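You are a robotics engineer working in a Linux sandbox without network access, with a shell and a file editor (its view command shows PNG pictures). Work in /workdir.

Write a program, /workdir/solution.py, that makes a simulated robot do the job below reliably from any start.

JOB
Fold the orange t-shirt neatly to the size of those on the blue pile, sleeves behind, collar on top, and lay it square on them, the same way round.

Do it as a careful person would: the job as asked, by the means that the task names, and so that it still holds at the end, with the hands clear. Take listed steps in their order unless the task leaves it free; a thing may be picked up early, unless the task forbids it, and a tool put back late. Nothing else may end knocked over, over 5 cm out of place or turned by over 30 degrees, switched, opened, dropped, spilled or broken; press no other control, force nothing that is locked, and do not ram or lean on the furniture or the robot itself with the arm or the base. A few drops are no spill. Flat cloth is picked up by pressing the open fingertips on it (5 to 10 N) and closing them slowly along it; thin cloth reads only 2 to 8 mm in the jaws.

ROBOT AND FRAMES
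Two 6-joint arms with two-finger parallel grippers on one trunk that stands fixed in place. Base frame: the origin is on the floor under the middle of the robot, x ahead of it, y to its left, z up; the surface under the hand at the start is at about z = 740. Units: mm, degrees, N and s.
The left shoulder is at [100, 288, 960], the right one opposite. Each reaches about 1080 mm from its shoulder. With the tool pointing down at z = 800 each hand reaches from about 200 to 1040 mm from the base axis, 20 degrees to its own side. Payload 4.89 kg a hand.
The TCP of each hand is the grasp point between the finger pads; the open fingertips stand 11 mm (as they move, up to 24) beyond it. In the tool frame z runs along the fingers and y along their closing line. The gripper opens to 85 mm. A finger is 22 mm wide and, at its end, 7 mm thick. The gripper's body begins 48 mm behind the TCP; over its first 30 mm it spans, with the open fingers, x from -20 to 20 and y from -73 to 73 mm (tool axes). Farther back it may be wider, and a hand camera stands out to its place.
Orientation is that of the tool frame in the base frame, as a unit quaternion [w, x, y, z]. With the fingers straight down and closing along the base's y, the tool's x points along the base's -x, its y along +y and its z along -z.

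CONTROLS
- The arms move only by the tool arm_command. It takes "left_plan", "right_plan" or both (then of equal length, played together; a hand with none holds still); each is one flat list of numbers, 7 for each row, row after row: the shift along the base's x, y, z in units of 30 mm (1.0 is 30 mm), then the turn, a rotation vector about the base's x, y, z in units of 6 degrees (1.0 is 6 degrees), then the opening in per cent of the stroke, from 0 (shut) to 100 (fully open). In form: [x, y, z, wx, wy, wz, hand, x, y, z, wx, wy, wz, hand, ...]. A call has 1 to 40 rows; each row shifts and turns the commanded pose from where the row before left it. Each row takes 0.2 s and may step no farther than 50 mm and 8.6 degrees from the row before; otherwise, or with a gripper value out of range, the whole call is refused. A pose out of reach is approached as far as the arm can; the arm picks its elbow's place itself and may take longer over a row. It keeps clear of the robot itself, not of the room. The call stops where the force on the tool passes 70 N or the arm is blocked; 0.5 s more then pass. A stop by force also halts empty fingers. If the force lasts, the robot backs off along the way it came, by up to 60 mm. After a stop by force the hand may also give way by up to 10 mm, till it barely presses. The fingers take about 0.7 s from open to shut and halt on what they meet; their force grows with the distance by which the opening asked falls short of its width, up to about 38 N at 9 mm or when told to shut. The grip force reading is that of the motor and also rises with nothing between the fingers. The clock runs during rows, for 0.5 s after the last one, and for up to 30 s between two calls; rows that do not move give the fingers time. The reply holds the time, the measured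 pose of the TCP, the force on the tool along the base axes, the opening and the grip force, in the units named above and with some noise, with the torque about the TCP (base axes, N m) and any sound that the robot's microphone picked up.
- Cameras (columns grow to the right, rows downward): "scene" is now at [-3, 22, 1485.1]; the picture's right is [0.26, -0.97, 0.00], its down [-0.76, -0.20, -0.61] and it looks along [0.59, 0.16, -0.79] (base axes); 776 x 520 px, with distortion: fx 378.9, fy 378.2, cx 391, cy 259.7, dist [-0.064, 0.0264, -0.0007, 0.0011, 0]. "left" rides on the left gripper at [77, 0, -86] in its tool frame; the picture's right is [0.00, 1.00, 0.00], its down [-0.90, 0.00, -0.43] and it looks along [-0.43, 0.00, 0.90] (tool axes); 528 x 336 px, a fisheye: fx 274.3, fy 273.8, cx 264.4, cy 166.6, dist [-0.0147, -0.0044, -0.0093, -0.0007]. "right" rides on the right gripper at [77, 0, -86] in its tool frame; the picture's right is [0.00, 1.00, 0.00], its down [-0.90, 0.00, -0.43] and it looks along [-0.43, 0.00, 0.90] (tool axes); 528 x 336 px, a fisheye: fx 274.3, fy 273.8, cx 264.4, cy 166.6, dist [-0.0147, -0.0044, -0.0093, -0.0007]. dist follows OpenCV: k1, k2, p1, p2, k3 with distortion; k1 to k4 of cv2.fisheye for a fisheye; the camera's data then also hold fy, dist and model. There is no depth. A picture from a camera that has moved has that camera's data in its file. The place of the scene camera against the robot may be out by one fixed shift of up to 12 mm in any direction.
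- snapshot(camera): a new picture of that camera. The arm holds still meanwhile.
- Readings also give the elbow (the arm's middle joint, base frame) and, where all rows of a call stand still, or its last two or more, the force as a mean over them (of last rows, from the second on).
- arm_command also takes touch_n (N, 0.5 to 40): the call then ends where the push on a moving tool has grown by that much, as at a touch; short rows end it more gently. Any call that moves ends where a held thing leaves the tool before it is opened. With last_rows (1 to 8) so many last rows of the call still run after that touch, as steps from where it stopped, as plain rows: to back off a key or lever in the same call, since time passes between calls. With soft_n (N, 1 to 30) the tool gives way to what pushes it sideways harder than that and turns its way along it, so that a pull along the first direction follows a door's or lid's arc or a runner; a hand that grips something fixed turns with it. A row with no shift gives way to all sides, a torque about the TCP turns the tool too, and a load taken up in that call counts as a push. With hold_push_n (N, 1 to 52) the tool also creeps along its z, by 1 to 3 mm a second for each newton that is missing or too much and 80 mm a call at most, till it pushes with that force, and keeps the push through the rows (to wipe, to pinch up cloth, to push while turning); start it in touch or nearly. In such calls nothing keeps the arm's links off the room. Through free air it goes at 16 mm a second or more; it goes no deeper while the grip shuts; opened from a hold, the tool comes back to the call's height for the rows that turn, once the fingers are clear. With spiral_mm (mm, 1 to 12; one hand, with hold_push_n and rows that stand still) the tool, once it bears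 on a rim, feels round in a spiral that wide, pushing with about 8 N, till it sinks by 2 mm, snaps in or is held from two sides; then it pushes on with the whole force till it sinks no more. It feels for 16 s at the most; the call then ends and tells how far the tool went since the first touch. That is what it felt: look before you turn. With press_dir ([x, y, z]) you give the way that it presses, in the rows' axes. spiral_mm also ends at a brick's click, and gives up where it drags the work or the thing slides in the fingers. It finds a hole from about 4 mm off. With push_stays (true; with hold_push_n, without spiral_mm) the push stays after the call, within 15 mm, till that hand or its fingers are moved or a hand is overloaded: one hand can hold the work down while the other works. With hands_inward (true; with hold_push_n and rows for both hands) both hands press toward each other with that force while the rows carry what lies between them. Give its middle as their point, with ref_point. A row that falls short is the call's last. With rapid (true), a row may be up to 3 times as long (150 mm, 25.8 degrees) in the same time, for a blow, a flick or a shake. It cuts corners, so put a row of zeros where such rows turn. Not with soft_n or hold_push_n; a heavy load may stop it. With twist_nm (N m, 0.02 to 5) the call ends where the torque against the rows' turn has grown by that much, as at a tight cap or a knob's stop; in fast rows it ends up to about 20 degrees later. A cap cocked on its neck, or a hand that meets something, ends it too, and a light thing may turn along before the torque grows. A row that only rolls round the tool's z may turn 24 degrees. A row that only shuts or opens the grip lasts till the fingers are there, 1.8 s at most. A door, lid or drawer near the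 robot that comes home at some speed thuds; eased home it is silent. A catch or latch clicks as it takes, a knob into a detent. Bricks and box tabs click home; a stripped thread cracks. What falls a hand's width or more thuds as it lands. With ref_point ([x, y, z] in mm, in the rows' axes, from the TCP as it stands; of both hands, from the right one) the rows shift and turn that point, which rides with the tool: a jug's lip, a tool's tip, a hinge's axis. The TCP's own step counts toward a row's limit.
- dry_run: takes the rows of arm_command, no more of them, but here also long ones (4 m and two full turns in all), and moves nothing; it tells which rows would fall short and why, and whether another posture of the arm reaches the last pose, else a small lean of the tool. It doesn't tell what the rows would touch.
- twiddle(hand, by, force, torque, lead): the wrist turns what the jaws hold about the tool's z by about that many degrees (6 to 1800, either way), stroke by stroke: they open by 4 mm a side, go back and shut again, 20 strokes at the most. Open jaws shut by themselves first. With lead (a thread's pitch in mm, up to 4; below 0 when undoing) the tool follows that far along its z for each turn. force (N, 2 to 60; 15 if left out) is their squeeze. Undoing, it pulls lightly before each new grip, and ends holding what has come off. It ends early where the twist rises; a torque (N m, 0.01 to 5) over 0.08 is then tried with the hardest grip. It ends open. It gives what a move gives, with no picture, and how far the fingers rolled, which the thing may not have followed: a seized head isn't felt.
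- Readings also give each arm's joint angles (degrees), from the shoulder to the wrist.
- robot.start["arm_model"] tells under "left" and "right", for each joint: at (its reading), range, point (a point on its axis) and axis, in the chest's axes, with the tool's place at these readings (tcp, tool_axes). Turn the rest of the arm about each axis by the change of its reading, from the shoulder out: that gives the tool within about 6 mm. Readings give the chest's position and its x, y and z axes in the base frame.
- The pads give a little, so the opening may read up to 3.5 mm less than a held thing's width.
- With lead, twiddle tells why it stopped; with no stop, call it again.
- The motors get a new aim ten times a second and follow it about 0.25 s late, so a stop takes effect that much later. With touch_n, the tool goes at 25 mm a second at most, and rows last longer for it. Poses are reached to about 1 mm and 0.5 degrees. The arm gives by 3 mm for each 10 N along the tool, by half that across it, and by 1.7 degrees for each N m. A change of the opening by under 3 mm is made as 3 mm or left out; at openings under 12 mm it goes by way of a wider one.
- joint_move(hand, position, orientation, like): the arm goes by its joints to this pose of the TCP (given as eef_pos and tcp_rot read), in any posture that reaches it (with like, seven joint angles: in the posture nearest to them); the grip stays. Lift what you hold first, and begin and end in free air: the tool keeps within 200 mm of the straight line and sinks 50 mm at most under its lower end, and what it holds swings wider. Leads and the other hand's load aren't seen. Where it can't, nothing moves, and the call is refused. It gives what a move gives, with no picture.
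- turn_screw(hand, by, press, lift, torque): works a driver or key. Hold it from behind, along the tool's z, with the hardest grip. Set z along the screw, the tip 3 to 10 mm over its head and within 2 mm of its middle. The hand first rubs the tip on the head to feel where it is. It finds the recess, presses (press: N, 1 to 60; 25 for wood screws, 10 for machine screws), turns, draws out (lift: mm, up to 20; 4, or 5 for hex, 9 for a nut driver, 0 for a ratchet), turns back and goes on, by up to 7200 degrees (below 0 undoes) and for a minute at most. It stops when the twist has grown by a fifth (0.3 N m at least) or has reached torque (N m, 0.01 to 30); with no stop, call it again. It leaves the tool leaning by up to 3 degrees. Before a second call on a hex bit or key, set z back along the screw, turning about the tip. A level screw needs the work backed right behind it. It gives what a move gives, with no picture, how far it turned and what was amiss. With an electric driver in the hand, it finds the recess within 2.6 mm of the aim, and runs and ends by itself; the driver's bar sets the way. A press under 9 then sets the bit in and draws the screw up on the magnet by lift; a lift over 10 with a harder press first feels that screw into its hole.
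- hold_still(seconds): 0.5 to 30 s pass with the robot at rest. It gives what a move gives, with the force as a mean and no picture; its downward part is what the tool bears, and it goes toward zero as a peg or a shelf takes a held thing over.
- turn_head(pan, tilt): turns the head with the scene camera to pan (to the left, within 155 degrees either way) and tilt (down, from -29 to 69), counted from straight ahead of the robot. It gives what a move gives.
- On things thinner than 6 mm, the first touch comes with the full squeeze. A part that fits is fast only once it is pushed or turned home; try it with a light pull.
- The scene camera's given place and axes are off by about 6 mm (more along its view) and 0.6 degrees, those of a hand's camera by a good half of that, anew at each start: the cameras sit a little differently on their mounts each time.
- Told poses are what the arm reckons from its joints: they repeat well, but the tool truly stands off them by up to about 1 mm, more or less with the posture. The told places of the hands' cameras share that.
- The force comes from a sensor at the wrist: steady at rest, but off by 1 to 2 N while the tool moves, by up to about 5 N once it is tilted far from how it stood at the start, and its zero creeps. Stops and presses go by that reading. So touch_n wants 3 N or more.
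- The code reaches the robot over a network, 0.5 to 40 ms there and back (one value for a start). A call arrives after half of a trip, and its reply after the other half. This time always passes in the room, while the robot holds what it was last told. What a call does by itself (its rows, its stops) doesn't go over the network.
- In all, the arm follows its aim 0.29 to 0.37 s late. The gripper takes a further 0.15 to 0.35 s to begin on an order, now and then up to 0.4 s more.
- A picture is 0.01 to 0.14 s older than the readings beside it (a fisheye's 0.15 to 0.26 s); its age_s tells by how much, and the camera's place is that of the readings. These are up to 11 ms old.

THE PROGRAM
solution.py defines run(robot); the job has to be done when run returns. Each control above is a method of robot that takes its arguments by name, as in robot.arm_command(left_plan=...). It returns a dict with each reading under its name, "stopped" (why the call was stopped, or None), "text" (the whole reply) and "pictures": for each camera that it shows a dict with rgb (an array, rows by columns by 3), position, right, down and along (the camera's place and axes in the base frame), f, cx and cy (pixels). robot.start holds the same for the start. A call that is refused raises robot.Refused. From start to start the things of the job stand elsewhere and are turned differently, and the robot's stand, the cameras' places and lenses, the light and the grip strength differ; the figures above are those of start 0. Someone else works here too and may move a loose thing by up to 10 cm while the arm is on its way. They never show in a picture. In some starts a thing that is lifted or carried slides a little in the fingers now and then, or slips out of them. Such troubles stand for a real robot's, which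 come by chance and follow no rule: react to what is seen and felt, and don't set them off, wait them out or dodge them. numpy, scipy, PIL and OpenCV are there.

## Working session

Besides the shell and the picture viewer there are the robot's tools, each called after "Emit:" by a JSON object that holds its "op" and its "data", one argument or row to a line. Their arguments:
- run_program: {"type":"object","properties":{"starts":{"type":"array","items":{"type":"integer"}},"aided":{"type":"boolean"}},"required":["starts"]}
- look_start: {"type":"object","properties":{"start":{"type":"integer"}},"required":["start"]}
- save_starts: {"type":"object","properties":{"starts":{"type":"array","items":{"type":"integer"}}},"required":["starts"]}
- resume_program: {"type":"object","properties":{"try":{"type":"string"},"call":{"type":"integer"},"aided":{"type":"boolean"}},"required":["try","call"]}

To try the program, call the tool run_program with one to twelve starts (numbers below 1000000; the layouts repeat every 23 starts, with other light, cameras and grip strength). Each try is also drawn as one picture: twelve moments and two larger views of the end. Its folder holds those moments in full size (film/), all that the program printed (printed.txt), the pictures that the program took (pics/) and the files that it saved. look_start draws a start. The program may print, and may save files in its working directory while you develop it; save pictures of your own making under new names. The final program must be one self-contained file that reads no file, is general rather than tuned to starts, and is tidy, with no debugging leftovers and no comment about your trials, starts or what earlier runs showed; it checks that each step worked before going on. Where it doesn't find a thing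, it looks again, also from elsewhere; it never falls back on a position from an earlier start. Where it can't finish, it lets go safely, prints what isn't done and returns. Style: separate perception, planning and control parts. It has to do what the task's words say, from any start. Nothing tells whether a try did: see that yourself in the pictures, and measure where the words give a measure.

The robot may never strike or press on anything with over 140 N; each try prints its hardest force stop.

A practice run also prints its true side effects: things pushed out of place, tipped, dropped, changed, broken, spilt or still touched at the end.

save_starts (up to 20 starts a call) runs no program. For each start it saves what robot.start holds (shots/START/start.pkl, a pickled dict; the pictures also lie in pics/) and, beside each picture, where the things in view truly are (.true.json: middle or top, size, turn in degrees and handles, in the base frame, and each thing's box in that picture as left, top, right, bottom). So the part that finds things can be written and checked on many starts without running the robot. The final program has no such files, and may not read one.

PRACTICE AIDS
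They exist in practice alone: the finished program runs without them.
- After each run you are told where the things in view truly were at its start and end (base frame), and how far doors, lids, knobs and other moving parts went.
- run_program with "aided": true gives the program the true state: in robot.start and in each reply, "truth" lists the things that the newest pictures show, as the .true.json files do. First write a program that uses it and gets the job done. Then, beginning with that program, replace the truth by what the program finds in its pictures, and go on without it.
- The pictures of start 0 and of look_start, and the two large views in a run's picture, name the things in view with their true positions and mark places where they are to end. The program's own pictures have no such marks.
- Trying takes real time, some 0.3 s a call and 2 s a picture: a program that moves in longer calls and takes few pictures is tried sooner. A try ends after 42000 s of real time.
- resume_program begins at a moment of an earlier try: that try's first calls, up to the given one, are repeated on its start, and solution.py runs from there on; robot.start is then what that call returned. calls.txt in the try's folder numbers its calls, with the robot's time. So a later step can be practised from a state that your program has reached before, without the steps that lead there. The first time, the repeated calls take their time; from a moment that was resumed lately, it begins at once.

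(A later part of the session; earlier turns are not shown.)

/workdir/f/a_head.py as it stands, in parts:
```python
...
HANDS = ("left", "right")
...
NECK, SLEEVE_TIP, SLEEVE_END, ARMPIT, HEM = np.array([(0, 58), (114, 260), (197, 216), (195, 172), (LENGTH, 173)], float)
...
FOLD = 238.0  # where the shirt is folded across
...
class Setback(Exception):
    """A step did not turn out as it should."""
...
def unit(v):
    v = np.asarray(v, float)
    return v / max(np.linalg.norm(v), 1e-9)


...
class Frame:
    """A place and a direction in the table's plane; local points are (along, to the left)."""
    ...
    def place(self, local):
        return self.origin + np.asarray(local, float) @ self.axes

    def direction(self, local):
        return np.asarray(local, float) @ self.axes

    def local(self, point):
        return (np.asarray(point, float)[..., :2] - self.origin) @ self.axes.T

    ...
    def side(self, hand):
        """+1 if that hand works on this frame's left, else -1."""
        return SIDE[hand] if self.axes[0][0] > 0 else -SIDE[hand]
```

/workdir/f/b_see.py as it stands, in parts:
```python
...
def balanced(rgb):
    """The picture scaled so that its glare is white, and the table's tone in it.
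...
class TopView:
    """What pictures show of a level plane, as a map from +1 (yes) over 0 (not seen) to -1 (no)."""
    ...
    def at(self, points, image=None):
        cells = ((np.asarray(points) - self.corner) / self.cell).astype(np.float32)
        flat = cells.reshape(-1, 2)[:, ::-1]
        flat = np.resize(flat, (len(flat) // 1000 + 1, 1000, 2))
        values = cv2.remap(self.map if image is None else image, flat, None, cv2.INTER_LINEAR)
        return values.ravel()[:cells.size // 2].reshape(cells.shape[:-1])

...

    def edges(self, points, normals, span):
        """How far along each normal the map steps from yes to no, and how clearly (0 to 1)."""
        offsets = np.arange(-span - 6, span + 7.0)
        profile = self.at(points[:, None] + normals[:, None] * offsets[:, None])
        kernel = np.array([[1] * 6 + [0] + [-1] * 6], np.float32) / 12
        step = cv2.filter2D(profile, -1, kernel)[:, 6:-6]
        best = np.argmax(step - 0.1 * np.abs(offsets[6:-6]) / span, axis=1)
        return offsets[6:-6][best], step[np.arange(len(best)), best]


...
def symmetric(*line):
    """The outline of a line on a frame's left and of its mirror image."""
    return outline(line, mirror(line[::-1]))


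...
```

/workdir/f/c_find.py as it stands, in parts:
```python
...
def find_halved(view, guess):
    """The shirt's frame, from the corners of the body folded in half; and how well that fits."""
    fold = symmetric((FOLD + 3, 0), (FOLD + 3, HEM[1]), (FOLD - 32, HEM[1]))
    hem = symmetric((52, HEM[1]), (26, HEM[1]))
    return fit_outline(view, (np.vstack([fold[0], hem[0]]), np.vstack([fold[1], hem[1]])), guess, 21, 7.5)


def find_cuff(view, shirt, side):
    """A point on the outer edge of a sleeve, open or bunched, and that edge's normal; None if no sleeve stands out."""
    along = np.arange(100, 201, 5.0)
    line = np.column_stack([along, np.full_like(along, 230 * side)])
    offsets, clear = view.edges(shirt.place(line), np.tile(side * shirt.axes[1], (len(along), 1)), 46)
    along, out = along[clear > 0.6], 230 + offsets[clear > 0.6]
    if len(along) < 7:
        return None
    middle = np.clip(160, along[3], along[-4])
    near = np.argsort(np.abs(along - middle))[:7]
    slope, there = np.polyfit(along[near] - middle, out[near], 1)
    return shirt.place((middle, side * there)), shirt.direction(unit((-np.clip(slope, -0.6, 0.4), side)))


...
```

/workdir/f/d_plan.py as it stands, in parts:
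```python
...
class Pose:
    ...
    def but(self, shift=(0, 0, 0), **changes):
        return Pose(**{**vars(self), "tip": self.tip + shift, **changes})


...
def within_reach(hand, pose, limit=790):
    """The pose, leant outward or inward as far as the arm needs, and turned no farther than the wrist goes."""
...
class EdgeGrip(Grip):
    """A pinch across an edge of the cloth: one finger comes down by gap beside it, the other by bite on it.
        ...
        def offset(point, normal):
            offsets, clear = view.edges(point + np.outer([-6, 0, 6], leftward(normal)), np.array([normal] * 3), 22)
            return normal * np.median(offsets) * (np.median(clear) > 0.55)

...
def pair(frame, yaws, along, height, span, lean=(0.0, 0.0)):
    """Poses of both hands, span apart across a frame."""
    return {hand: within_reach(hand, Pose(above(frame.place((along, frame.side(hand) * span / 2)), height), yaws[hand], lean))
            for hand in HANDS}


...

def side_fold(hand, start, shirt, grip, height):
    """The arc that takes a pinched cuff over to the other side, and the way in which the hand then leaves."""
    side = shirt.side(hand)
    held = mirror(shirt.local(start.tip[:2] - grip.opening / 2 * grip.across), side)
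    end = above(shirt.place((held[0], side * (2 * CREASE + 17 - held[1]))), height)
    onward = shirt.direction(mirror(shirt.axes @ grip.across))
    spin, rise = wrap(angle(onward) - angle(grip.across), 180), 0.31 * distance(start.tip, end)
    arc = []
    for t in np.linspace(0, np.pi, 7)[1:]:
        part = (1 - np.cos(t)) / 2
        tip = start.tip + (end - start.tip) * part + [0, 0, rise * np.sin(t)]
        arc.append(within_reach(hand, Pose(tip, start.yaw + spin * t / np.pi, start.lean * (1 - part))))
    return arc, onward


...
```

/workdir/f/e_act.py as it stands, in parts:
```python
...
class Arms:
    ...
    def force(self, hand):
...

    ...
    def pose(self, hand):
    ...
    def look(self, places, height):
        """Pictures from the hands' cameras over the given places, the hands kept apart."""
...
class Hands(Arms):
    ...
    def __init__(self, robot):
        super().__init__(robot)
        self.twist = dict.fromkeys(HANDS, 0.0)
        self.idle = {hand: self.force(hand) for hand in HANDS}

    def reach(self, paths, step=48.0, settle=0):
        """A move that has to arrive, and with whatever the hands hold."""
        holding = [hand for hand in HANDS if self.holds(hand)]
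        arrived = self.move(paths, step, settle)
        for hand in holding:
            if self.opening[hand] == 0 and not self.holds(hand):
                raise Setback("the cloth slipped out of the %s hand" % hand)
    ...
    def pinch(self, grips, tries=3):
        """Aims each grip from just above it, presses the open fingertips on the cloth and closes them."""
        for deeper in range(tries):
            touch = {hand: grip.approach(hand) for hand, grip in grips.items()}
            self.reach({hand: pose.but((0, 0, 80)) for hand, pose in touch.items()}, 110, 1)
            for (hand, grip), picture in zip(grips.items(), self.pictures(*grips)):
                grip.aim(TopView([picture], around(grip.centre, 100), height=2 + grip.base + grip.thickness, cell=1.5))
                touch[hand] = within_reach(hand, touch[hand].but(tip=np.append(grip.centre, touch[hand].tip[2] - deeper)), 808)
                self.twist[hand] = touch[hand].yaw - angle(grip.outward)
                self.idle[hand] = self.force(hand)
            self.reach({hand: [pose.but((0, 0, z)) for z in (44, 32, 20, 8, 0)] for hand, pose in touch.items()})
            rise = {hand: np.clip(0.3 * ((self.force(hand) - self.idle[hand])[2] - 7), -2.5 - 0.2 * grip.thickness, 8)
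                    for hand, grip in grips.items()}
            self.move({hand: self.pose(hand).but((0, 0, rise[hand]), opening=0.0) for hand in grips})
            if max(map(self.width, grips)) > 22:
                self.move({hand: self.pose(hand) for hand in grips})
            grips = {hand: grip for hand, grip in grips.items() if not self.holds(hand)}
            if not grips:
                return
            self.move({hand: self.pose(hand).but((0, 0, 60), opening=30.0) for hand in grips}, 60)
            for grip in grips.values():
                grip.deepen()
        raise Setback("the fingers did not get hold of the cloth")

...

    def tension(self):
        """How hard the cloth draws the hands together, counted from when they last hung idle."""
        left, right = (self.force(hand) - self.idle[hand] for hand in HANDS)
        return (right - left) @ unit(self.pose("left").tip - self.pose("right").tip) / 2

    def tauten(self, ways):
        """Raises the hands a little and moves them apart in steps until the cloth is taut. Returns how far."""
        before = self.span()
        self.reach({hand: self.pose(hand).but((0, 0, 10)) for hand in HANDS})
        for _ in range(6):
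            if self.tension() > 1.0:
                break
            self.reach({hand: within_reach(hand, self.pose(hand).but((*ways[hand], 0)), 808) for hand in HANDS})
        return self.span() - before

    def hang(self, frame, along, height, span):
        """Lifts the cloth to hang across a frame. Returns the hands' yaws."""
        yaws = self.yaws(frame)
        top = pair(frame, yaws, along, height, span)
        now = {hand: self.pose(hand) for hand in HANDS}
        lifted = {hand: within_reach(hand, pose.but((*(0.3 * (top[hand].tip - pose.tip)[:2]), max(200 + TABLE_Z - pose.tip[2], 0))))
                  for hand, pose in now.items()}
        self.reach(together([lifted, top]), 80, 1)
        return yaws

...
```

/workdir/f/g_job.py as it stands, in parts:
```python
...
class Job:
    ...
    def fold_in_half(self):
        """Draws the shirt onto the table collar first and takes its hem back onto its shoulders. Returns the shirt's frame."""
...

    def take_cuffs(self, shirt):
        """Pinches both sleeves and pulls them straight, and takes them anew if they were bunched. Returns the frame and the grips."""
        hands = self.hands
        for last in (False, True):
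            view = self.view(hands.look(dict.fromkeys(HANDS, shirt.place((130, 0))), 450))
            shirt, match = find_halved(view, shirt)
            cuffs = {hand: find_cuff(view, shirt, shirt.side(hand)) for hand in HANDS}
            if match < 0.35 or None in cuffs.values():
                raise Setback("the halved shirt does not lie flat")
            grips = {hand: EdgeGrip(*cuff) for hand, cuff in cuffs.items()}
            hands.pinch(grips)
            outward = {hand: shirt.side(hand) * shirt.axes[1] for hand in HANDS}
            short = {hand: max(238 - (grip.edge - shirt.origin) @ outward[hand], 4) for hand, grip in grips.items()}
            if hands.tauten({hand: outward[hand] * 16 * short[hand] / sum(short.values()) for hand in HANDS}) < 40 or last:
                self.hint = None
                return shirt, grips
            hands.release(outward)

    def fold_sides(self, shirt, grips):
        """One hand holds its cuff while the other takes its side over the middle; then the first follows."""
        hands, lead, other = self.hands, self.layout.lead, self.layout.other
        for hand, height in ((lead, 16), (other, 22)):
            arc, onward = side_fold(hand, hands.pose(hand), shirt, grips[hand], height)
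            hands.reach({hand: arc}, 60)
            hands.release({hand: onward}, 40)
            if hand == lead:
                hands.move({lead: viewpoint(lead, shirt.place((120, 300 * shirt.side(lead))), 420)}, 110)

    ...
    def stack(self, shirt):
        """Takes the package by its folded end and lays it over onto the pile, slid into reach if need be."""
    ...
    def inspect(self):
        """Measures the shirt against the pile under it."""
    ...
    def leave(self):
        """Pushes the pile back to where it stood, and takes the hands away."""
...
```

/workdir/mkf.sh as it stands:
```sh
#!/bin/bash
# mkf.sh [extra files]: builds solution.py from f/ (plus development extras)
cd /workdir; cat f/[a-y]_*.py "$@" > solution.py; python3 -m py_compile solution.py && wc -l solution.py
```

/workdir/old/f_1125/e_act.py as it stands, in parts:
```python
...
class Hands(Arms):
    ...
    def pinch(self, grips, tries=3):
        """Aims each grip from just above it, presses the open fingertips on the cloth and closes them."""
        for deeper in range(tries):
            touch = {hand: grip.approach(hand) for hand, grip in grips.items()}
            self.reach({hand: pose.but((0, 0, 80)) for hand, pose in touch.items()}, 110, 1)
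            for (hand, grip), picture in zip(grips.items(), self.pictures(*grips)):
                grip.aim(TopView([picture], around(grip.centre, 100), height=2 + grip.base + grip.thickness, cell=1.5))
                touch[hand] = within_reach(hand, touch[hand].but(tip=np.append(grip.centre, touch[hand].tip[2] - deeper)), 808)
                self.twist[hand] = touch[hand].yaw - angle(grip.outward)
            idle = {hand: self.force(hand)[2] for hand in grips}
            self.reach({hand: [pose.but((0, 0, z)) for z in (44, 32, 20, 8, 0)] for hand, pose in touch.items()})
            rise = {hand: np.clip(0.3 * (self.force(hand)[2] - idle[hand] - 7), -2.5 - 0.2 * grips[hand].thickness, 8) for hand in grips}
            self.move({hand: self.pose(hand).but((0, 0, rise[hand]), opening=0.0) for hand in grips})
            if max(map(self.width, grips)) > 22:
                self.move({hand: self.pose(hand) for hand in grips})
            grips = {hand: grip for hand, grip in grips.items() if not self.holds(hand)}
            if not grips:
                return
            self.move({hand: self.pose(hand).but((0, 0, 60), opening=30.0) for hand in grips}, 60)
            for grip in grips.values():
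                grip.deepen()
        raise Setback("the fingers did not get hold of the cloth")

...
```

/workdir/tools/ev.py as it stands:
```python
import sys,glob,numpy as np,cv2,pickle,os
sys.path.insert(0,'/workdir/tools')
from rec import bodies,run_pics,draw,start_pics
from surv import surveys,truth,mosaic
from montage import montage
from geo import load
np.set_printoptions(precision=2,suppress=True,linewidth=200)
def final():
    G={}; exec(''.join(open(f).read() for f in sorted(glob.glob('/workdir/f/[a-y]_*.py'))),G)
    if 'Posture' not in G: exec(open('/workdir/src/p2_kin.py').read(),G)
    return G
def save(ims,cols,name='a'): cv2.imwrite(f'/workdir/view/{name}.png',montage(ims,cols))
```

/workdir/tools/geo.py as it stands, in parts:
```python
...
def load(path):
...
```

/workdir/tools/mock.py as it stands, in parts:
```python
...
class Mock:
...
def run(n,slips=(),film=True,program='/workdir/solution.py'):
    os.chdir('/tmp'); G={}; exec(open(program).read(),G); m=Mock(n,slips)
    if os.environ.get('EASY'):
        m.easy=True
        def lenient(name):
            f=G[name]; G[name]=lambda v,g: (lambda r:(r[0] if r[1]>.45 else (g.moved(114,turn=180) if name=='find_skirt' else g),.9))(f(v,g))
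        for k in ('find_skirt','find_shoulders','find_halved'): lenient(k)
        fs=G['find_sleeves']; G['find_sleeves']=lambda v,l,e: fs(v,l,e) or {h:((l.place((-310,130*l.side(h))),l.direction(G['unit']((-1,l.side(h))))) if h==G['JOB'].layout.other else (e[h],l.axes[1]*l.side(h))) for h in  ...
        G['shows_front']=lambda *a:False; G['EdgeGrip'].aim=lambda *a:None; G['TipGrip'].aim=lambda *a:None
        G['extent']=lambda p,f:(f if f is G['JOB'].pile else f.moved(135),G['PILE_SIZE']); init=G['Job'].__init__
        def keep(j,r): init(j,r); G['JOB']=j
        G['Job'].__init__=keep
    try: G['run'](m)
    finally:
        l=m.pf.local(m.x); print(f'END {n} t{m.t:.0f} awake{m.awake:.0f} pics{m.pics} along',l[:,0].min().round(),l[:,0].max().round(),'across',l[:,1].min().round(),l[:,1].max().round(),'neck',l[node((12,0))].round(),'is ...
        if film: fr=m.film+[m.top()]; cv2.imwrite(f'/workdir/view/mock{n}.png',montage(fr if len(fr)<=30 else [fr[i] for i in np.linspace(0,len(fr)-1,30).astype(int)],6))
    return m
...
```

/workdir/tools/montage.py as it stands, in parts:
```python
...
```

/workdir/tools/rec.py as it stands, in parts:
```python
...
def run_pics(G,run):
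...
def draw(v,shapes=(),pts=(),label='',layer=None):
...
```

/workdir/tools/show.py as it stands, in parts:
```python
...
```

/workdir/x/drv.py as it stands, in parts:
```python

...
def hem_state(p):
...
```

View /workdir/view/a.png

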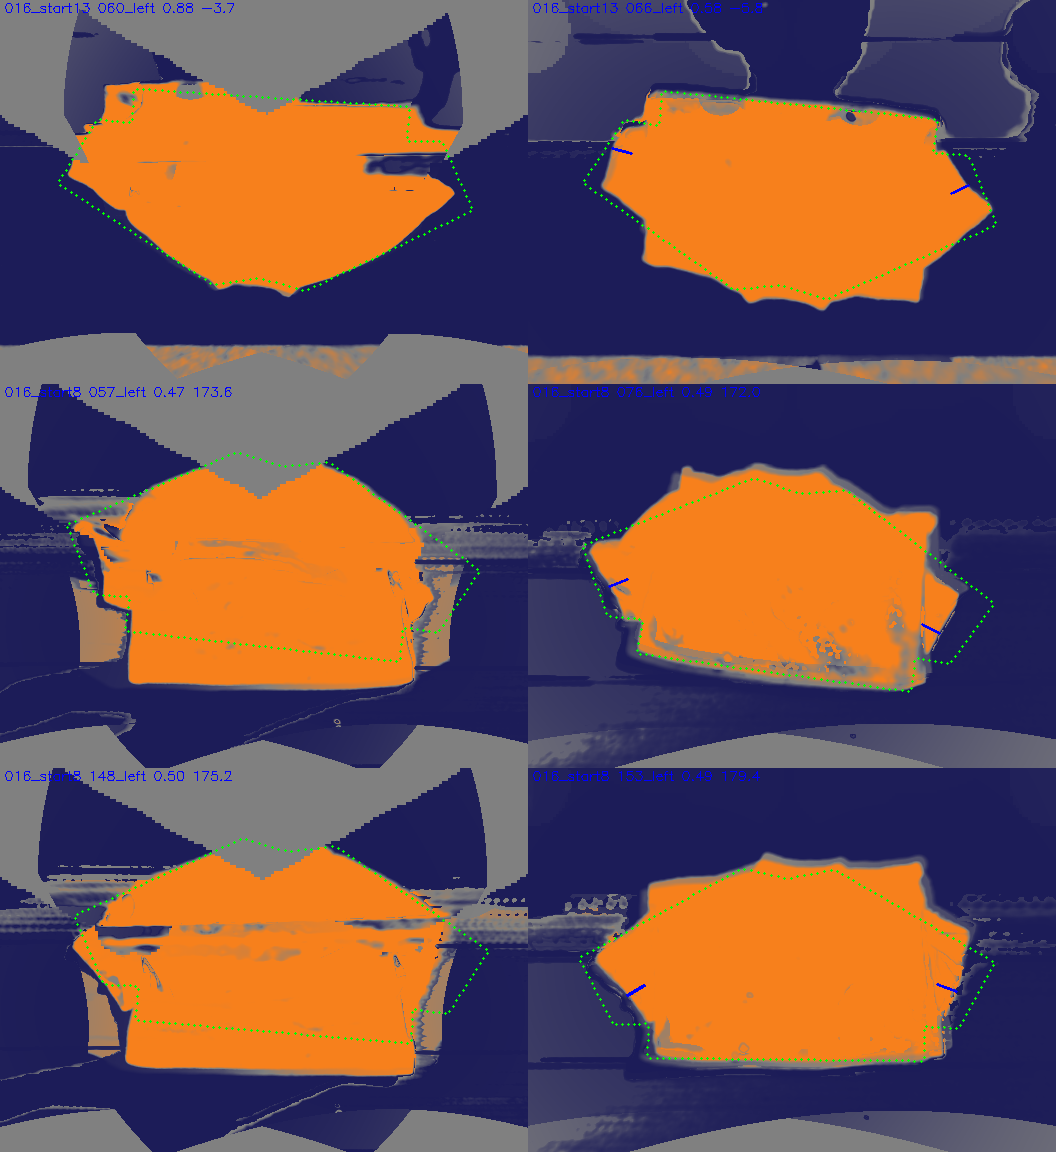

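```bash
cd /workdir && python3 - <<'E'
def sub(f,a,b):
    s=open(f).read(); assert s.count(a)==1,(f,a,s.count(a)); open(f,'w').write(s.replace(a,b))
sub('f/c_find.py','''    fold = symmetric((FOLD + 3, 0), (FOLD + 3, HEM[1]), (FOLD - 32, HEM[1]))
    hem = symmetric((52, HEM[1]), (26, HEM[1]))''','''    side = HEM[1] + 6
    fold, hem = symmetric((FOLD + 8, 0), (FOLD + 8, side), (FOLD - 26, side)), symmetric((54, side), (28, side))''')
sub('tools/mock.py',"('find_skirt','find_shoulders','find_halved'): lenient(k)","('find_skirt','find_collar','find_halved'): lenient(k)\n        G['find_cuff']=lambda v,s,side:(s.place((160,236*side)),s.direction((.47,.88*side)))")
E
./mkf.sh; for n in 0 4 7 8 10 13 18 19 20 21 22 2 9; do EASY=1 python3 tools/mock.py $n 2>&1 | tail -6; done
cat > x/v2.py <<'E'
@wrapped
def run(p):
    job = hem_state(p)
    try:
        shirt, grips = job.take_cuffs(job.fold_in_half()); job.fold_sides(shirt, grips); job.stack(shirt); job.inspect()
    except Setback as s: print('Setback', s)
    else: job.leave()
E
./mkf.sh f/z_debug.py x/drv.py x/v2.py
```

```text
1184 solution.py
The shirt measures 244 by 215 mm and lies within 0 mm of the pile's edges.
END 0 t106 awake70 pics28 along -124.0 106.0 across -120.0 93.0 neck [-60. -95.] issues 0 pile moved [0. 0.]
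The shirt measures 244 by 215 mm and lies within 0 mm of the pile's edges.
END 4 t137 awake84 pics29 along -104.0 99.0 across -166.0 85.0 neck [ -12. -102.] issues 0 pile moved [-1. -3.]
The shirt measures 244 by 215 mm and lies within 0 mm of the pile's edges.
END 7 t133 awake82 pics33 along -95.0 80.0 across -150.0 98.0 neck [ -23. -118.] issues 0 pile moved [0. 6.]
The shirt measures 244 by 215 mm and lies within 0 mm of the pile's edges.
END 8 t123 awake79 pics29 along -111.0 100.0 across -145.0 107.0 neck [ 41. -58.] issues 0 pile moved [-1.  0.]
The shirt measures 244 by 215 mm and lies within 0 mm of the pile's edges.
END 10 t109 awake73 pics28 along -112.0 117.0 across -96.0 168.0 neck [ 20. -71.] issues 0 pile moved [0. 0.]
The shirt measures 244 by 215 mm and lies within 0 mm of the pile's edges.
END 13 t105 awake69 pics28 along -115.0 99.0 across -98.0 161.0 neck [-88. -31.] issues 0 pile moved [0. 0.]
The shirt measures 244 by 215 mm and lies within 0 mm of the pile's edges.
END 18 t121 awake76 pics29 along -114.0 71.0 across -101.0 138.0 neck [-79. -55.] issues 0 pile moved [ 7. -1.]
The shirt measures 244 by 215 mm and lies within 0 mm of the pile's edges.
END 19 t130 awake84 pics29 along -111.0 97.0 across -101.0 141.0 neck [ 10. -66.] issues 0 pile moved [-0.  2.]
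The shirt measures 244 by 215 mm and lies within 0 mm of the pile's edges.
END 20 t125 awake79 pics29 along -161.0 106.0 across -101.0 101.0 neck [-66. -74.] issues 0 pile moved [-2. -1.]
The shirt measures 244 by 215 mm and lies within 0 mm of the pile's edges.
END 21 t121 awake76 pics29 along -120.0 42.0 across -143.0 98.0 neck [-70. -86.] issues 0 pile moved [-3. -0.]
The shirt measures 244 by 215 mm and lies within 0 mm of the pile's edges.
END 22 t121 awake76 pics29 along -115.0 102.0 across -111.0 101.0 neck [ 10. -69.] issues 0 pile moved [ 1. -1.]
The shirt measures 244 by 215 mm and lies within 0 mm of the pile's edges.
END 2 t105 awake70 pics28 along -168.0 100.0 across -101.0 91.0 neck [ 11. -43.] issues 0 pile moved [0. 0.]
The shirt measures 244 by 215 mm and lies within 0 mm of the pile's edges.
END 9 t104 awake69 pics28 along -109.0 100.0 across -156.0 114.0 neck [-40. -56.] issues 0 pile moved [0. 0.]
1266 solution.py
```

Emit:
{"op": "resume_program", "data": {
  "try": "016_start8",
  "call": 43,
  "aided": true
}}

```text
start 8: the program ran to its end; ended at 88 s after 22 calls; force stops 0; side effects: none; picture: runs/019_start8/film.png
truly, at the start (base frame, mm): orange t-shirt middle [794.0, -61.0, 770.0], its own corners (two of the hem, then the upper outer ends) [[875.0, -66.0, 742.0], [800.0, -31.0, 745.0], [789.0, 25.0, 741.0], [866.0, -138.0, 741.0]], the middle of its top edge [693.0, -57.0, 749.0], 18% lying open; folded t-shirt middle [787.0, 313.0, 771.0], turned 89.0 degrees; folded t-shirt middle [790.0, 322.0, 750.0], turned 87.0 degrees
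truly, at the end (base frame, mm): orange t-shirt middle [587.0, -92.0, 746.0], its own corners (two of the hem, then the upper outer ends) [[696.0, -259.0, 742.0], [707.0, 76.0, 752.0], [629.0, 176.0, 749.0], [580.0, -341.0, 747.0]], the middle of its top edge [706.0, -99.0, 742.0], 53% lying open; folded t-shirt middle [787.0, 313.0, 771.0], turned 89.0 degrees
#22 Setback the halved shirt does not lie flat
```

```bash
cd /workdir; cat runs/019_start8/debug.txt | cut -c1-230;  ls runs/019_start8/pics | grep png | tr '\n' ' '
```

```text
      folding_place F(725,-84,180.0)
#1 fold_in_half/hang t62.5 W62  | [894,81,1248] y0 l39 F[1.8,-4.0,-0.8] w2.4 | [894,-249,1247] y-0 l30 F[-1.8,0.7,-0.2] w2.4
#2 fold_in_half t68.4 W140  | [526,80,895] y35 l20 F[-1.7,-0.5,0.5] w2.4 | [526,-248,895] y-35 l20 F[0.3,1.5,0.8] w2.4
      truth [[536,-255,891],[535,86,903],[630,166,745],[588,-326,750]] neck [719.0, -94.0, 742.0] top 912.0
      find_collar (F(733,-88,179.4),0.686)
#5 fold_in_half t71.7 W202  | [699,77,754] y-0 l0 F[-0.7,-1.4,0.9] w2.4 | [695,-252,754] y-1 l0 F[-0.4,0.2,1.2] w2.4
#6 fold_in_half/release t73.9 W226  | [704,88,864] y-0 l0 F[0.0,-0.4,-0.4] w24.4 | [700,-263,864] y-1 l0 F[0.6,-0.6,0.2] w24.4
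      seam_depth -0.00807
#7 take_cuffs/look t75.4 W230  | [639,48,1067] y-0 l13 F[-0.7,0.2,0.2] w85.2 | [639,-222,1066] y0 l13 F[1.0,-0.1,0.5] w85.2
      truth [[706,-260,742],[710,86,751],[633,168,743],[588,-327,750]] neck [723.0, -95.0, 742.0] top 766.0
      find_halved (F(722,-95,178.3),0.495)
      find_cuff ([604.8,162.3],[-0.5,0.9])
      find_cuff ([554.8,-329.7],[-0.5,-0.8])
#10 take_cuffs/pinch t77.7 W238  | [609,155,822] y29 l0 F[-0.2,-0.6,0.5] w30.8 | [560,-322,822] y-33 l0 F[0.3,0.7,0.9] w30.8
      aim [608.9,154.9] [0.5,-0.9]
      aim [559.4,-322.6] [2.2,3.4]
#13 take_cuffs/pinch t79.4 W251  | [610,154,742] y29 l0 F[-0.5,-0.3,1.8] w30.4 | [562,-319,743] y-33 l0 F[-0.1,0.4,2.4] w30.8
#14 take_cuffs/pinch t81.0 W283  | [611,153,743] y29 l0 F[-0.1,-0.9,6.4] w2.4 | [562,-319,743] y-33 l0 F[1.2,0.9,7.7] w2.0
#15 take_cuffs/tauten t81.8 W302  | [609,155,750] y29 l0 F[-0.1,-0.2,0.4] w2.4 | [561,-319,750] y-33 l0 F[0.5,-0.3,0.2] w2.0
#16 take_cuffs/tauten t82.7 W319  | [610,162,750] y29 l0 F[-0.3,-1.4,0.2] w2.4 | [561,-327,750] y-33 l0 F[-0.2,0.5,0.4] w2.0
#17 take_cuffs/tauten t83.7 W339  | [610,170,750] y29 l0 F[-0.2,-1.7,-0.2] w2.4 | [561,-335,750] y-33 l0 F[0.0,1.5,0.5] w2.0
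#18 take_cuffs/tauten t84.6 W358  | [610,178,750] y29 l0 F[-0.8,-2.7,0.6] w2.4 | [561,-343,750] y-33 l0 F[0.1,2.9,0.4] w2.0
#19 take_cuffs/release t86.7 W379  | [610,190,860] y29 l0 F[-0.4,-0.3,0.2] w24.4 | [560,-355,860] y-33 l0 F[0.3,0.3,0.2] w24.0
#20 take_cuffs/look t88.3 W383  | [627,45,1066] y0 l13 F[-1.5,0.3,0.2] w85.2 | [628,-226,1066] y-0 l13 F[0.1,0.1,-0.1] w85.2
      truth [[696,-259,742],[707,76,752],[629,176,749],[580,-341,747]] neck [706.0, -99.0, 742.0] top 765.0
      find_halved (F(720,-102,177.2),0.483)
      find_cuff None
      find_cuff ([547.6,-345.1],[-0.6,-0.8])
>>> Setback the halved shirt does not lie flat
058_left.png 059_right.png 064_left.png 065_right.png 067_left.png 068_right.png 079_left.png 080_right.png 
```

```bash
cd /workdir; ls runs | tail -3; python3 tools/show.py 019_start8 58 59 64 65 79 80 -c 2 -w 792
```

```text
017_start8
018_start13
019_start8
```

View /workdir/view/a.png

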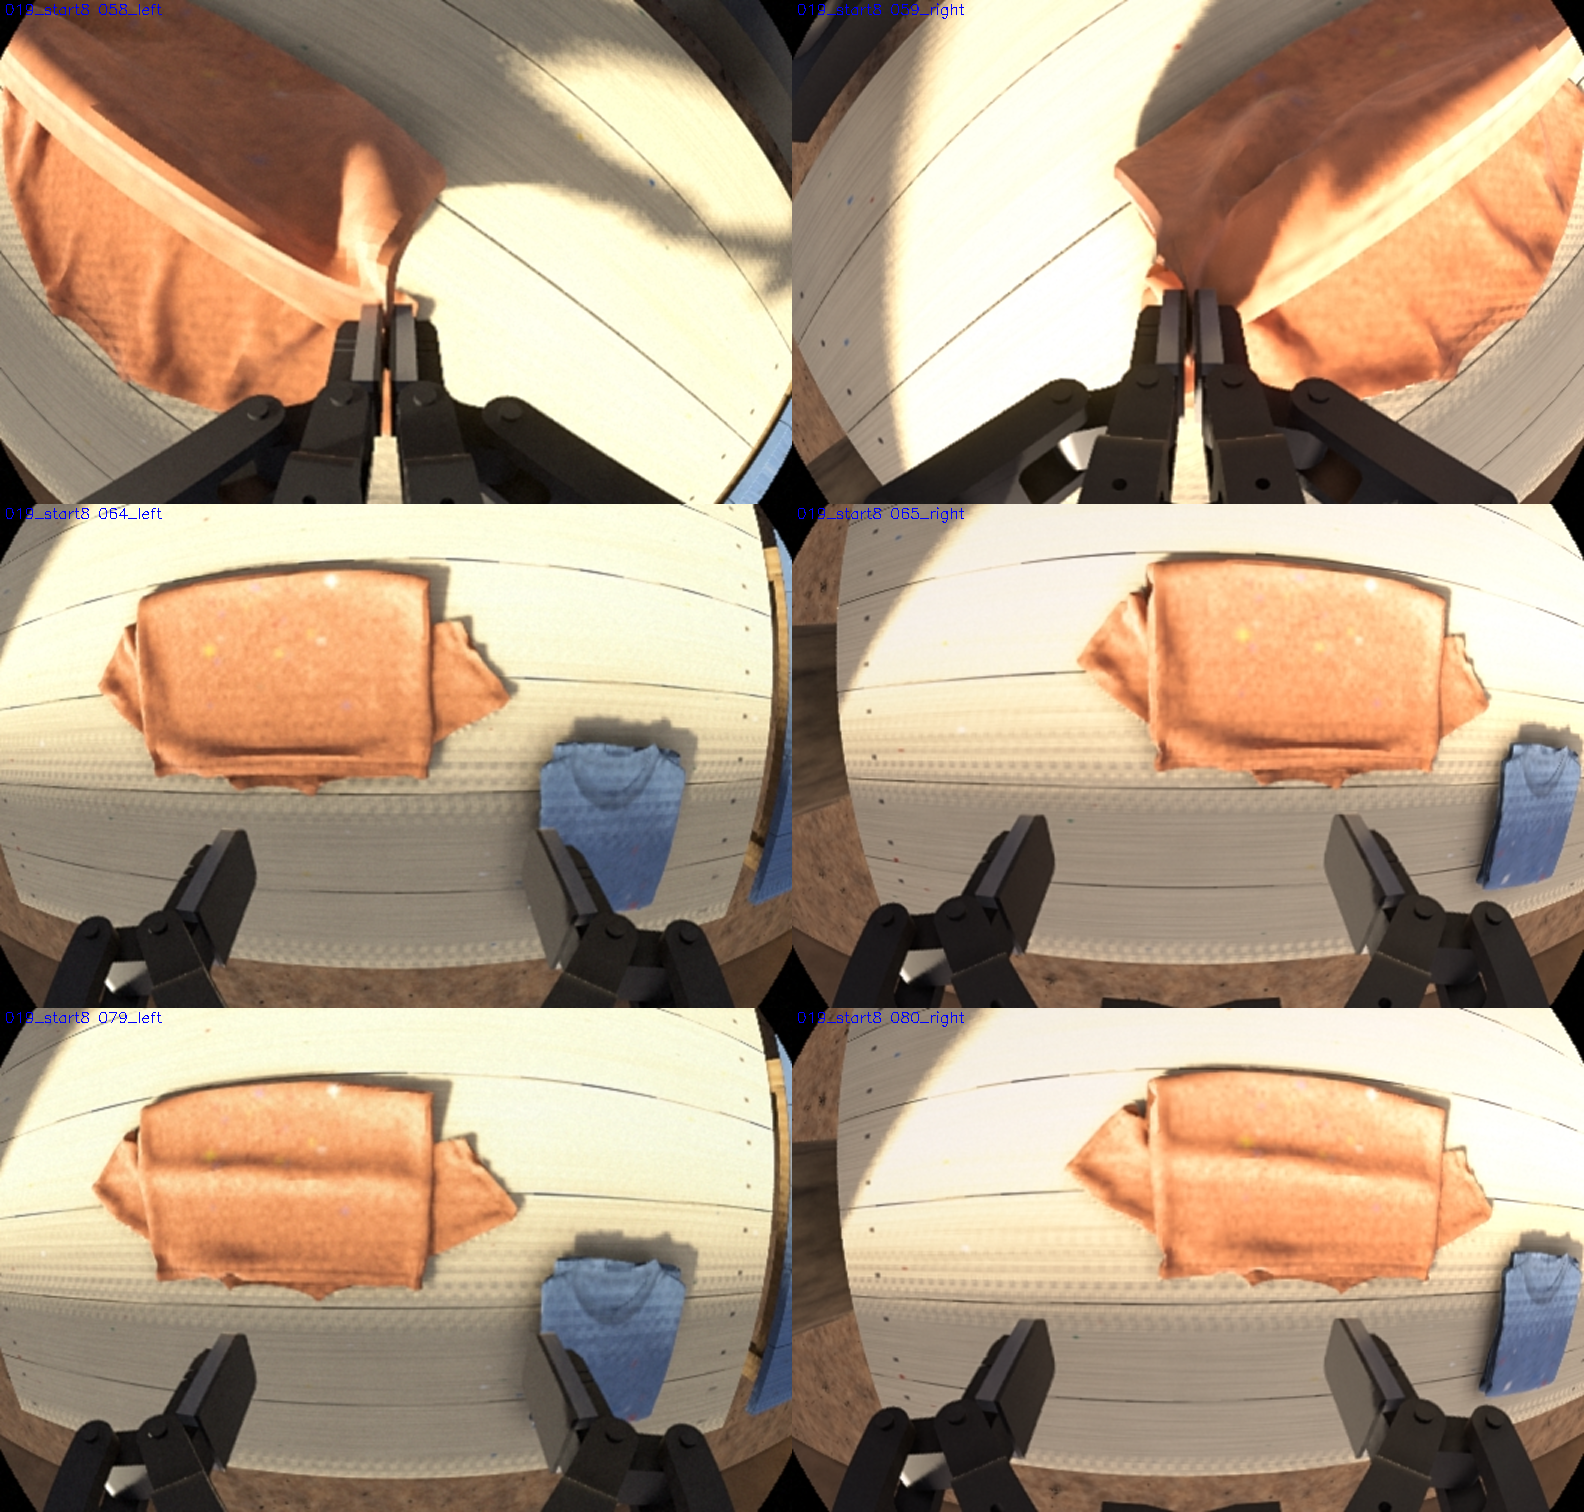

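```bash
cd /workdir && cat > /tmp/h4.py <<'E'
import sys; sys.path.insert(0,'/workdir/tools')
from ev import *
G=final(); globals().update({k:v for k,v in G.items() if k[0]!='_'})
ims=[]
for run,keys,guess,half in (('019_start8',('058_left','059_right'),Frame((710,-84),180),0),('019_start8',('064_left','065_right'),Frame((733,-88),180),1),('019_start8',('079_left','080_right'),Frame((722,-95),178),1)):
    P=run_pics(G,run); pics=[P[k] for k in keys]; c=guess.place((130,0))
    v=TopView(pics,(c[0]-200,c[0]+200,c[1]-330,c[1]+330),None,orange,2,1.25)
    f,m=(find_halved if half else find_collar)(v,guess)
    sh=symmetric((FOLD,0),(FOLD,173),ARMPIT,SLEEVE_END,SLEEVE_TIP,NECK,(12,0))[0]
    px=lambda q:tuple(((np.array(q[:2])-v.corner)/v.cell).round().astype(int)[::-1].tolist())
    for im in (v.layers[0][0].clip(0,255).astype(np.uint8)[...,::-1].copy(),v.layers[1][0].clip(0,255).astype(np.uint8)[...,::-1].copy(),draw(v)[::-1,::-1].copy()):
        for q in f.place(sh): cv2.circle(im,px(q),1,(0,255,0),-1)
        im=im[::-1,::-1].copy(); cv2.putText(im,'%s %s %.2f %.1f'%(run,keys[0],m,f.turn),(4,12),0,.45,(255,0,0)); ims.append(im)
    print([balanced(p['rgb'])[1] for p in pics])
    if half: print([v.layers[0][0][px(f.place(q))[::-1]] for q in ((150,-200),(130,-230),(170,-205),(150,-300),(150,0))])
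save(ims,3)
E
python3 /tmp/h4.py
```

```text
[(np.float32(0.086331636), np.float32(234.42792)), (np.float32(0.10406192), np.float32(228.1794))]
[(np.float32(0.08862357), np.float32(240.02939)), (np.float32(0.10140518), np.float32(227.73087))]
[array([249.96, 169.47, 124.96], dtype=float32), array([225.25, 142.05,  98.41], dtype=float32), array([235.02, 159.24, 113.34], dtype=float32), array([251.69, 247.82, 233.95], dtype=float32), array([253.83, 179.52, 134.53], dtype=float32)]
[(np.float32(0.092200726), np.float32(241.06654)), (np.float32(0.10122556), np.float32(228.42229))]
[array([249.2, 174.6, 131. ], dtype=float32), array([249.97, 174.08, 131.68], dtype=float32), array([239.15, 162.88, 120.54], dtype=float32), array([249.52, 244.19, 232.43], dtype=float32), array([190.68, 114.92,  84.3 ], dtype=float32)]
```

View /workdir/view/a.png

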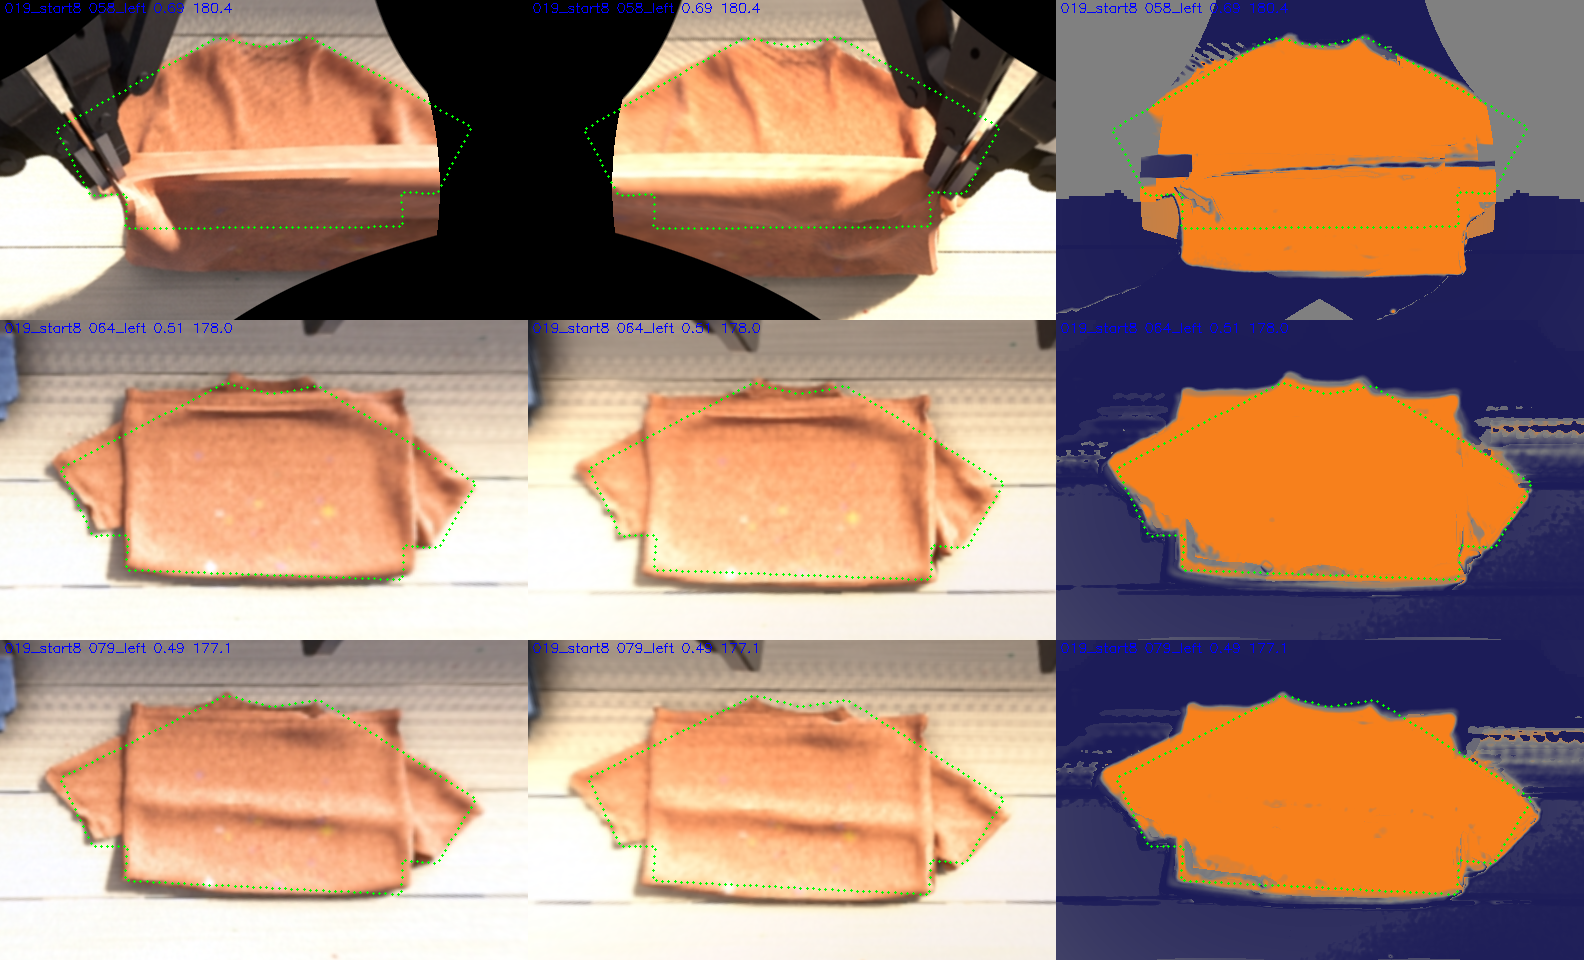

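```bash
cd /workdir && python3 - <<'E'
def sub(f,a,b):
    s=open('f/'+f).read(); assert s.count(a)==1,(f,a,s.count(a)); open('f/'+f,'w').write(s.replace(a,b))
sub('b_see.py','''    def edges(self, points, normals, span):
        """How far along each normal the map steps from yes to no, and how clearly (0 to 1)."""
        offsets = np.arange(-span - 6, span + 7.0)
        profile = self.at(points[:, None] + normals[:, None] * offsets[:, None])
        kernel = np.array([[1] * 6 + [0] + [-1] * 6], np.float32) / 12
        step = cv2.filter2D(profile, -1, kernel)[:, 6:-6]
        best = np.argmax(step - 0.1 * np.abs(offsets[6:-6]) / span, axis=1)
        return offsets[6:-6][best], step[np.arange(len(best)), best]
''','''    def edges(self, points, normals, span, blur=9):
        """How far along each normal the map steps from yes to no, and how clearly (0 to 1)."""
        offsets = np.arange(-span - blur, span + blur + 1.0)
        profile = self.at(points[:, None] + normals[:, None] * offsets[:, None])
        kernel = np.array([[1] * blur + [0] + [-1] * blur], np.float32) / (2 * blur)
        step, offsets = cv2.filter2D(profile, -1, kernel)[:, blur:-blur], offsets[blur:-blur]
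        best = np.argmax(step - 0.1 * np.abs(offsets) / span, axis=1)
        return offsets[best], step[np.arange(len(best)), best]
''')
sub('c_find.py','''(len(along), 1)), 46)
    along, out = along[clear > 0.6], 230 + offsets[clear > 0.6]
''','''(len(along), 1)), 50, 14)
    found = (clear > 0.4) & (offsets > -44)
    along, out = along[found], 230 + offsets[found]
''')
s=open('f/e_act.py').read()
i,j=s.index('    def tension(self):'),s.index('    def hang(')
s=s[:i]+'''    def tension(self):
        """How hard the cloth draws the hands together, apart from the sensors' offset."""
        return (self.force("right") - self.force("left")) @ unit(self.pose("left").tip - self.pose("right").tip) / 2

    def tauten(self, poses):
        """Takes the hands from a slack first pair of poses through further ones till the cloth is taut.

        Returns how many steps that took and by how much the tension grew.
        """
        slack = self.tension()
        for steps, both in enumerate(poses, 1):
            self.reach(both)
            if self.tension() > slack + 0.7:
                break
        return steps, self.tension() - slack

'''+s[j:]
open('f/e_act.py','w').write(s)
sub('e_act.py','''Takes the hands from a slack first pair of poses through further ones till the cloth is taut.''','''Takes the hands apart through pairs of poses until the cloth between them is taut.''')
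sub('e_act.py','''        self.idle = {hand: self.force(hand) for hand in HANDS}
        for _ in range(7):
            span += 25
            self.reach(pair(frame, yaws, -length - 50, length + 50, span))
            if self.tension() > 0.7:
                break
        span -= np.clip(10 * (self.tension() - 1.5), 0, 25)
''','''        steps, tension = self.tauten([pair(frame, yaws, -length - 50, length + 50, span + 25 * k) for k in range(1, 8)])
        span += 25 * steps - np.clip(10 * (tension - 1.5), 0, 25)
''')
sub('e_act.py','''        self.idle = {hand: self.force(hand) for hand in HANDS}
''','')
sub('e_act.py','''                self.idle[hand] = self.force(hand)
''','''            idle = {hand: self.force(hand)[2] for hand in grips}
''')
sub('e_act.py','(self.force(hand) - self.idle[hand])[2] - 7','self.force(hand)[2] - idle[hand] - 7')
s=open('f/g_job.py').read()
i,j=s.index('    def take_cuffs'),s.index('    def fold_sides')
s=s[:i]+'''    def take_cuffs(self, shirt):
        """Pinches both sleeves and pulls them out if they are bunched. Returns the shirt's frame and the grips."""
        hands = self.hands
        view = self.view(hands.look(dict.fromkeys(HANDS, shirt.place((130, 0))), 450))
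        shirt, match = find_halved(view, shirt)
        cuffs = {hand: find_cuff(view, shirt, shirt.side(hand)) for hand in HANDS}
        if match < 0.35 or None in cuffs.values():
            raise Setback("the halved shirt does not lie flat")
        grips = {hand: EdgeGrip(*cuff) for hand, cuff in cuffs.items()}
        hands.pinch(grips)
        self.hint = None
        pulls = {hand: sleeve_pull(shirt, grip.edge) for hand, grip in grips.items()}
        steps = round(sum(map(np.linalg.norm, pulls.values())) / 14)
        if steps:
            hands.reach({hand: hands.pose(hand).but((0, 0, 8)) for hand in HANDS})
            hands.tauten([{hand: within_reach(hand, hands.pose(hand).but((*(part * pulls[hand]), 0)), 808) for hand in HANDS}
                          for part in np.linspace(0, 1, steps + 1)[1:]])
        return shirt, grips

'''+s[j:]
open('f/g_job.py','w').write(s)
sub('d_plan.py','''def side_fold(''','''def sleeve_pull(shirt, cuff):
    """The shift that takes a point of a bunched sleeve's edge out to where the cuff lies in a flat shirt."""
    along, left = shirt.local(cuff)
    short = np.interp(along, *np.transpose([SLEEVE_TIP, SLEEVE_END])) - abs(left)
    return shirt.direction((0, np.sign(left) * max(short - 6, 0)))


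def side_fold(''')
E
cat >> /tmp/h4.py <<'E'
for run,keys,guess in (('016_start13',('066_left','067_right'),Frame((477,94),-10)),('016_start8',('076_left','077_right'),Frame((725,-124),170.5)),('016_start8',('153_left','154_right'),Frame((726,-75),184.6)),('019_start8',('064_left','065_right'),Frame((733,-88),180)),('019_start8',('079_left','080_right'),Frame((722,-95),178))):
    P=run_pics(G,run); v=TopView([P[k] for k in keys],(200,1000,-600,600),None,orange,2); f,m=find_halved(v,guess)
    print(run,round(m,2),f.origin,round(f.turn,1),[(f.local(c[0]),sleeve_pull(f,c[0])) for c in (find_cuff(v,f,s) for s in (1,-1))])
E
python3 /tmp/h4.py | tail -5; python3 /tmp/c8.py 2>&1 | tail -30
```

```text
016_start13 0.66 [471.18  89.02] -5.2 [(array([160.  , 222.71]), array([0.63, 6.87])), (array([ 160.  , -228.29]), array([-0.12, -1.32]))]
016_start8 0.54 [ 713.74 -114.99] 173.1 [(array([160., 197.]), array([ -3.9 , -32.38])), (array([ 160.  , -221.29]), array([1.  , 8.27]))]
016_start8 0.55 [712.72 -86.26] 181.0 [(array([160.  , 202.71]), array([  0.48, -26.9 ])), (array([ 160.  , -206.86]), array([-0.41, 22.75]))]
019_start8 0.53 [720.78 -95.39] 178.1 [(array([160.  , 238.29]), array([0., 0.])), (array([ 160.  , -223.71]), array([0.19, 5.9 ]))]
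019_start8 0.56 [ 718.85 -100.98] 177.5 [(array([160.  , 251.57]), array([0., 0.])), (array([ 160.  , -236.29]), array([0., 0.]))]
007_start5 ['031_right'] 180 [0.81, 0.51, 0.37]
007_start13 ['029_right'] 180 [0.48, 0.77, 0.35]
006_start5 ['031_right'] 0 [0.42, 0.68, 0.28]
006_start13 ['030_right'] 0 [0.54, 0.8, 0.42]
007_start5 ['046_left', '047_right'] 0 [0.73, 0.53, 0.34]
007_start13 ['045_left', '046_right'] 0 [0.82, 0.55, 0.33]
006_start5 ['046_left', '047_right'] 0 [0.17, 0.21, 0.17]
006_start13 ['044_left', '045_right'] 0 [0.29, 0.53, 0.29]
```

```bash
cd /workdir && sed -i 's|steps = round(sum(map(np.linalg.norm, pulls.values())) / 14)|steps = int(sum(map(np.linalg.norm, pulls.values())) / 12)|' f/g_job.py && ./mkf.sh && EASY=1 python3 tools/mock.py 8 | tail -3; ./mkf.sh f/z_debug.py x/drv.py x/v2.py
```

```text
1188 solution.py
The shirt measures 244 by 215 mm and lies within 0 mm of the pile's edges.
END 8 t120 awake75 pics29 along -84.0 107.0 across -105.0 143.0 neck [ 18. -96.] issues 0 pile moved [-1.  0.]
1270 solution.py
```

Emit:
{"op": "resume_program", "data": {
  "try": "016_start8",
  "call": 43,
  "aided": true
}}

```text
start 8: the program ran to its end; ended at 139 s after 47 calls; force stops 0; side effects: none; picture: runs/020_start8/film.png
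truly, at the start (base frame, mm): orange t-shirt middle [794.0, -61.0, 770.0], its own corners (two of the hem, then the upper outer ends) [[875.0, -66.0, 742.0], [800.0, -31.0, 745.0], [789.0, 25.0, 741.0], [866.0, -138.0, 741.0]], the middle of its top edge [693.0, -57.0, 749.0], 18% lying open; folded t-shirt middle [787.0, 313.0, 771.0], turned 89.0 degrees; folded t-shirt middle [790.0, 322.0, 750.0], turned 87.0 degrees
truly, at the end (base frame, mm): orange t-shirt middle [791.0, 297.0, 794.0], its own corners (two of the hem, then the upper outer ends) [[687.0, 251.0, 790.0], [668.0, 328.0, 792.0], [775.0, 355.0, 783.0], [797.0, 299.0, 787.0]], the middle of its top edge [662.0, 277.0, 797.0], 27% lying open; folded t-shirt middle [784.0, 308.0, 771.0], turned 91.0 degrees; folded t-shirt middle [781.0, 317.0, 750.0], turned 90.0 degrees
#42 The shirt measures 244 by 210 mm and lies within 14 mm of the pile's edges.
```

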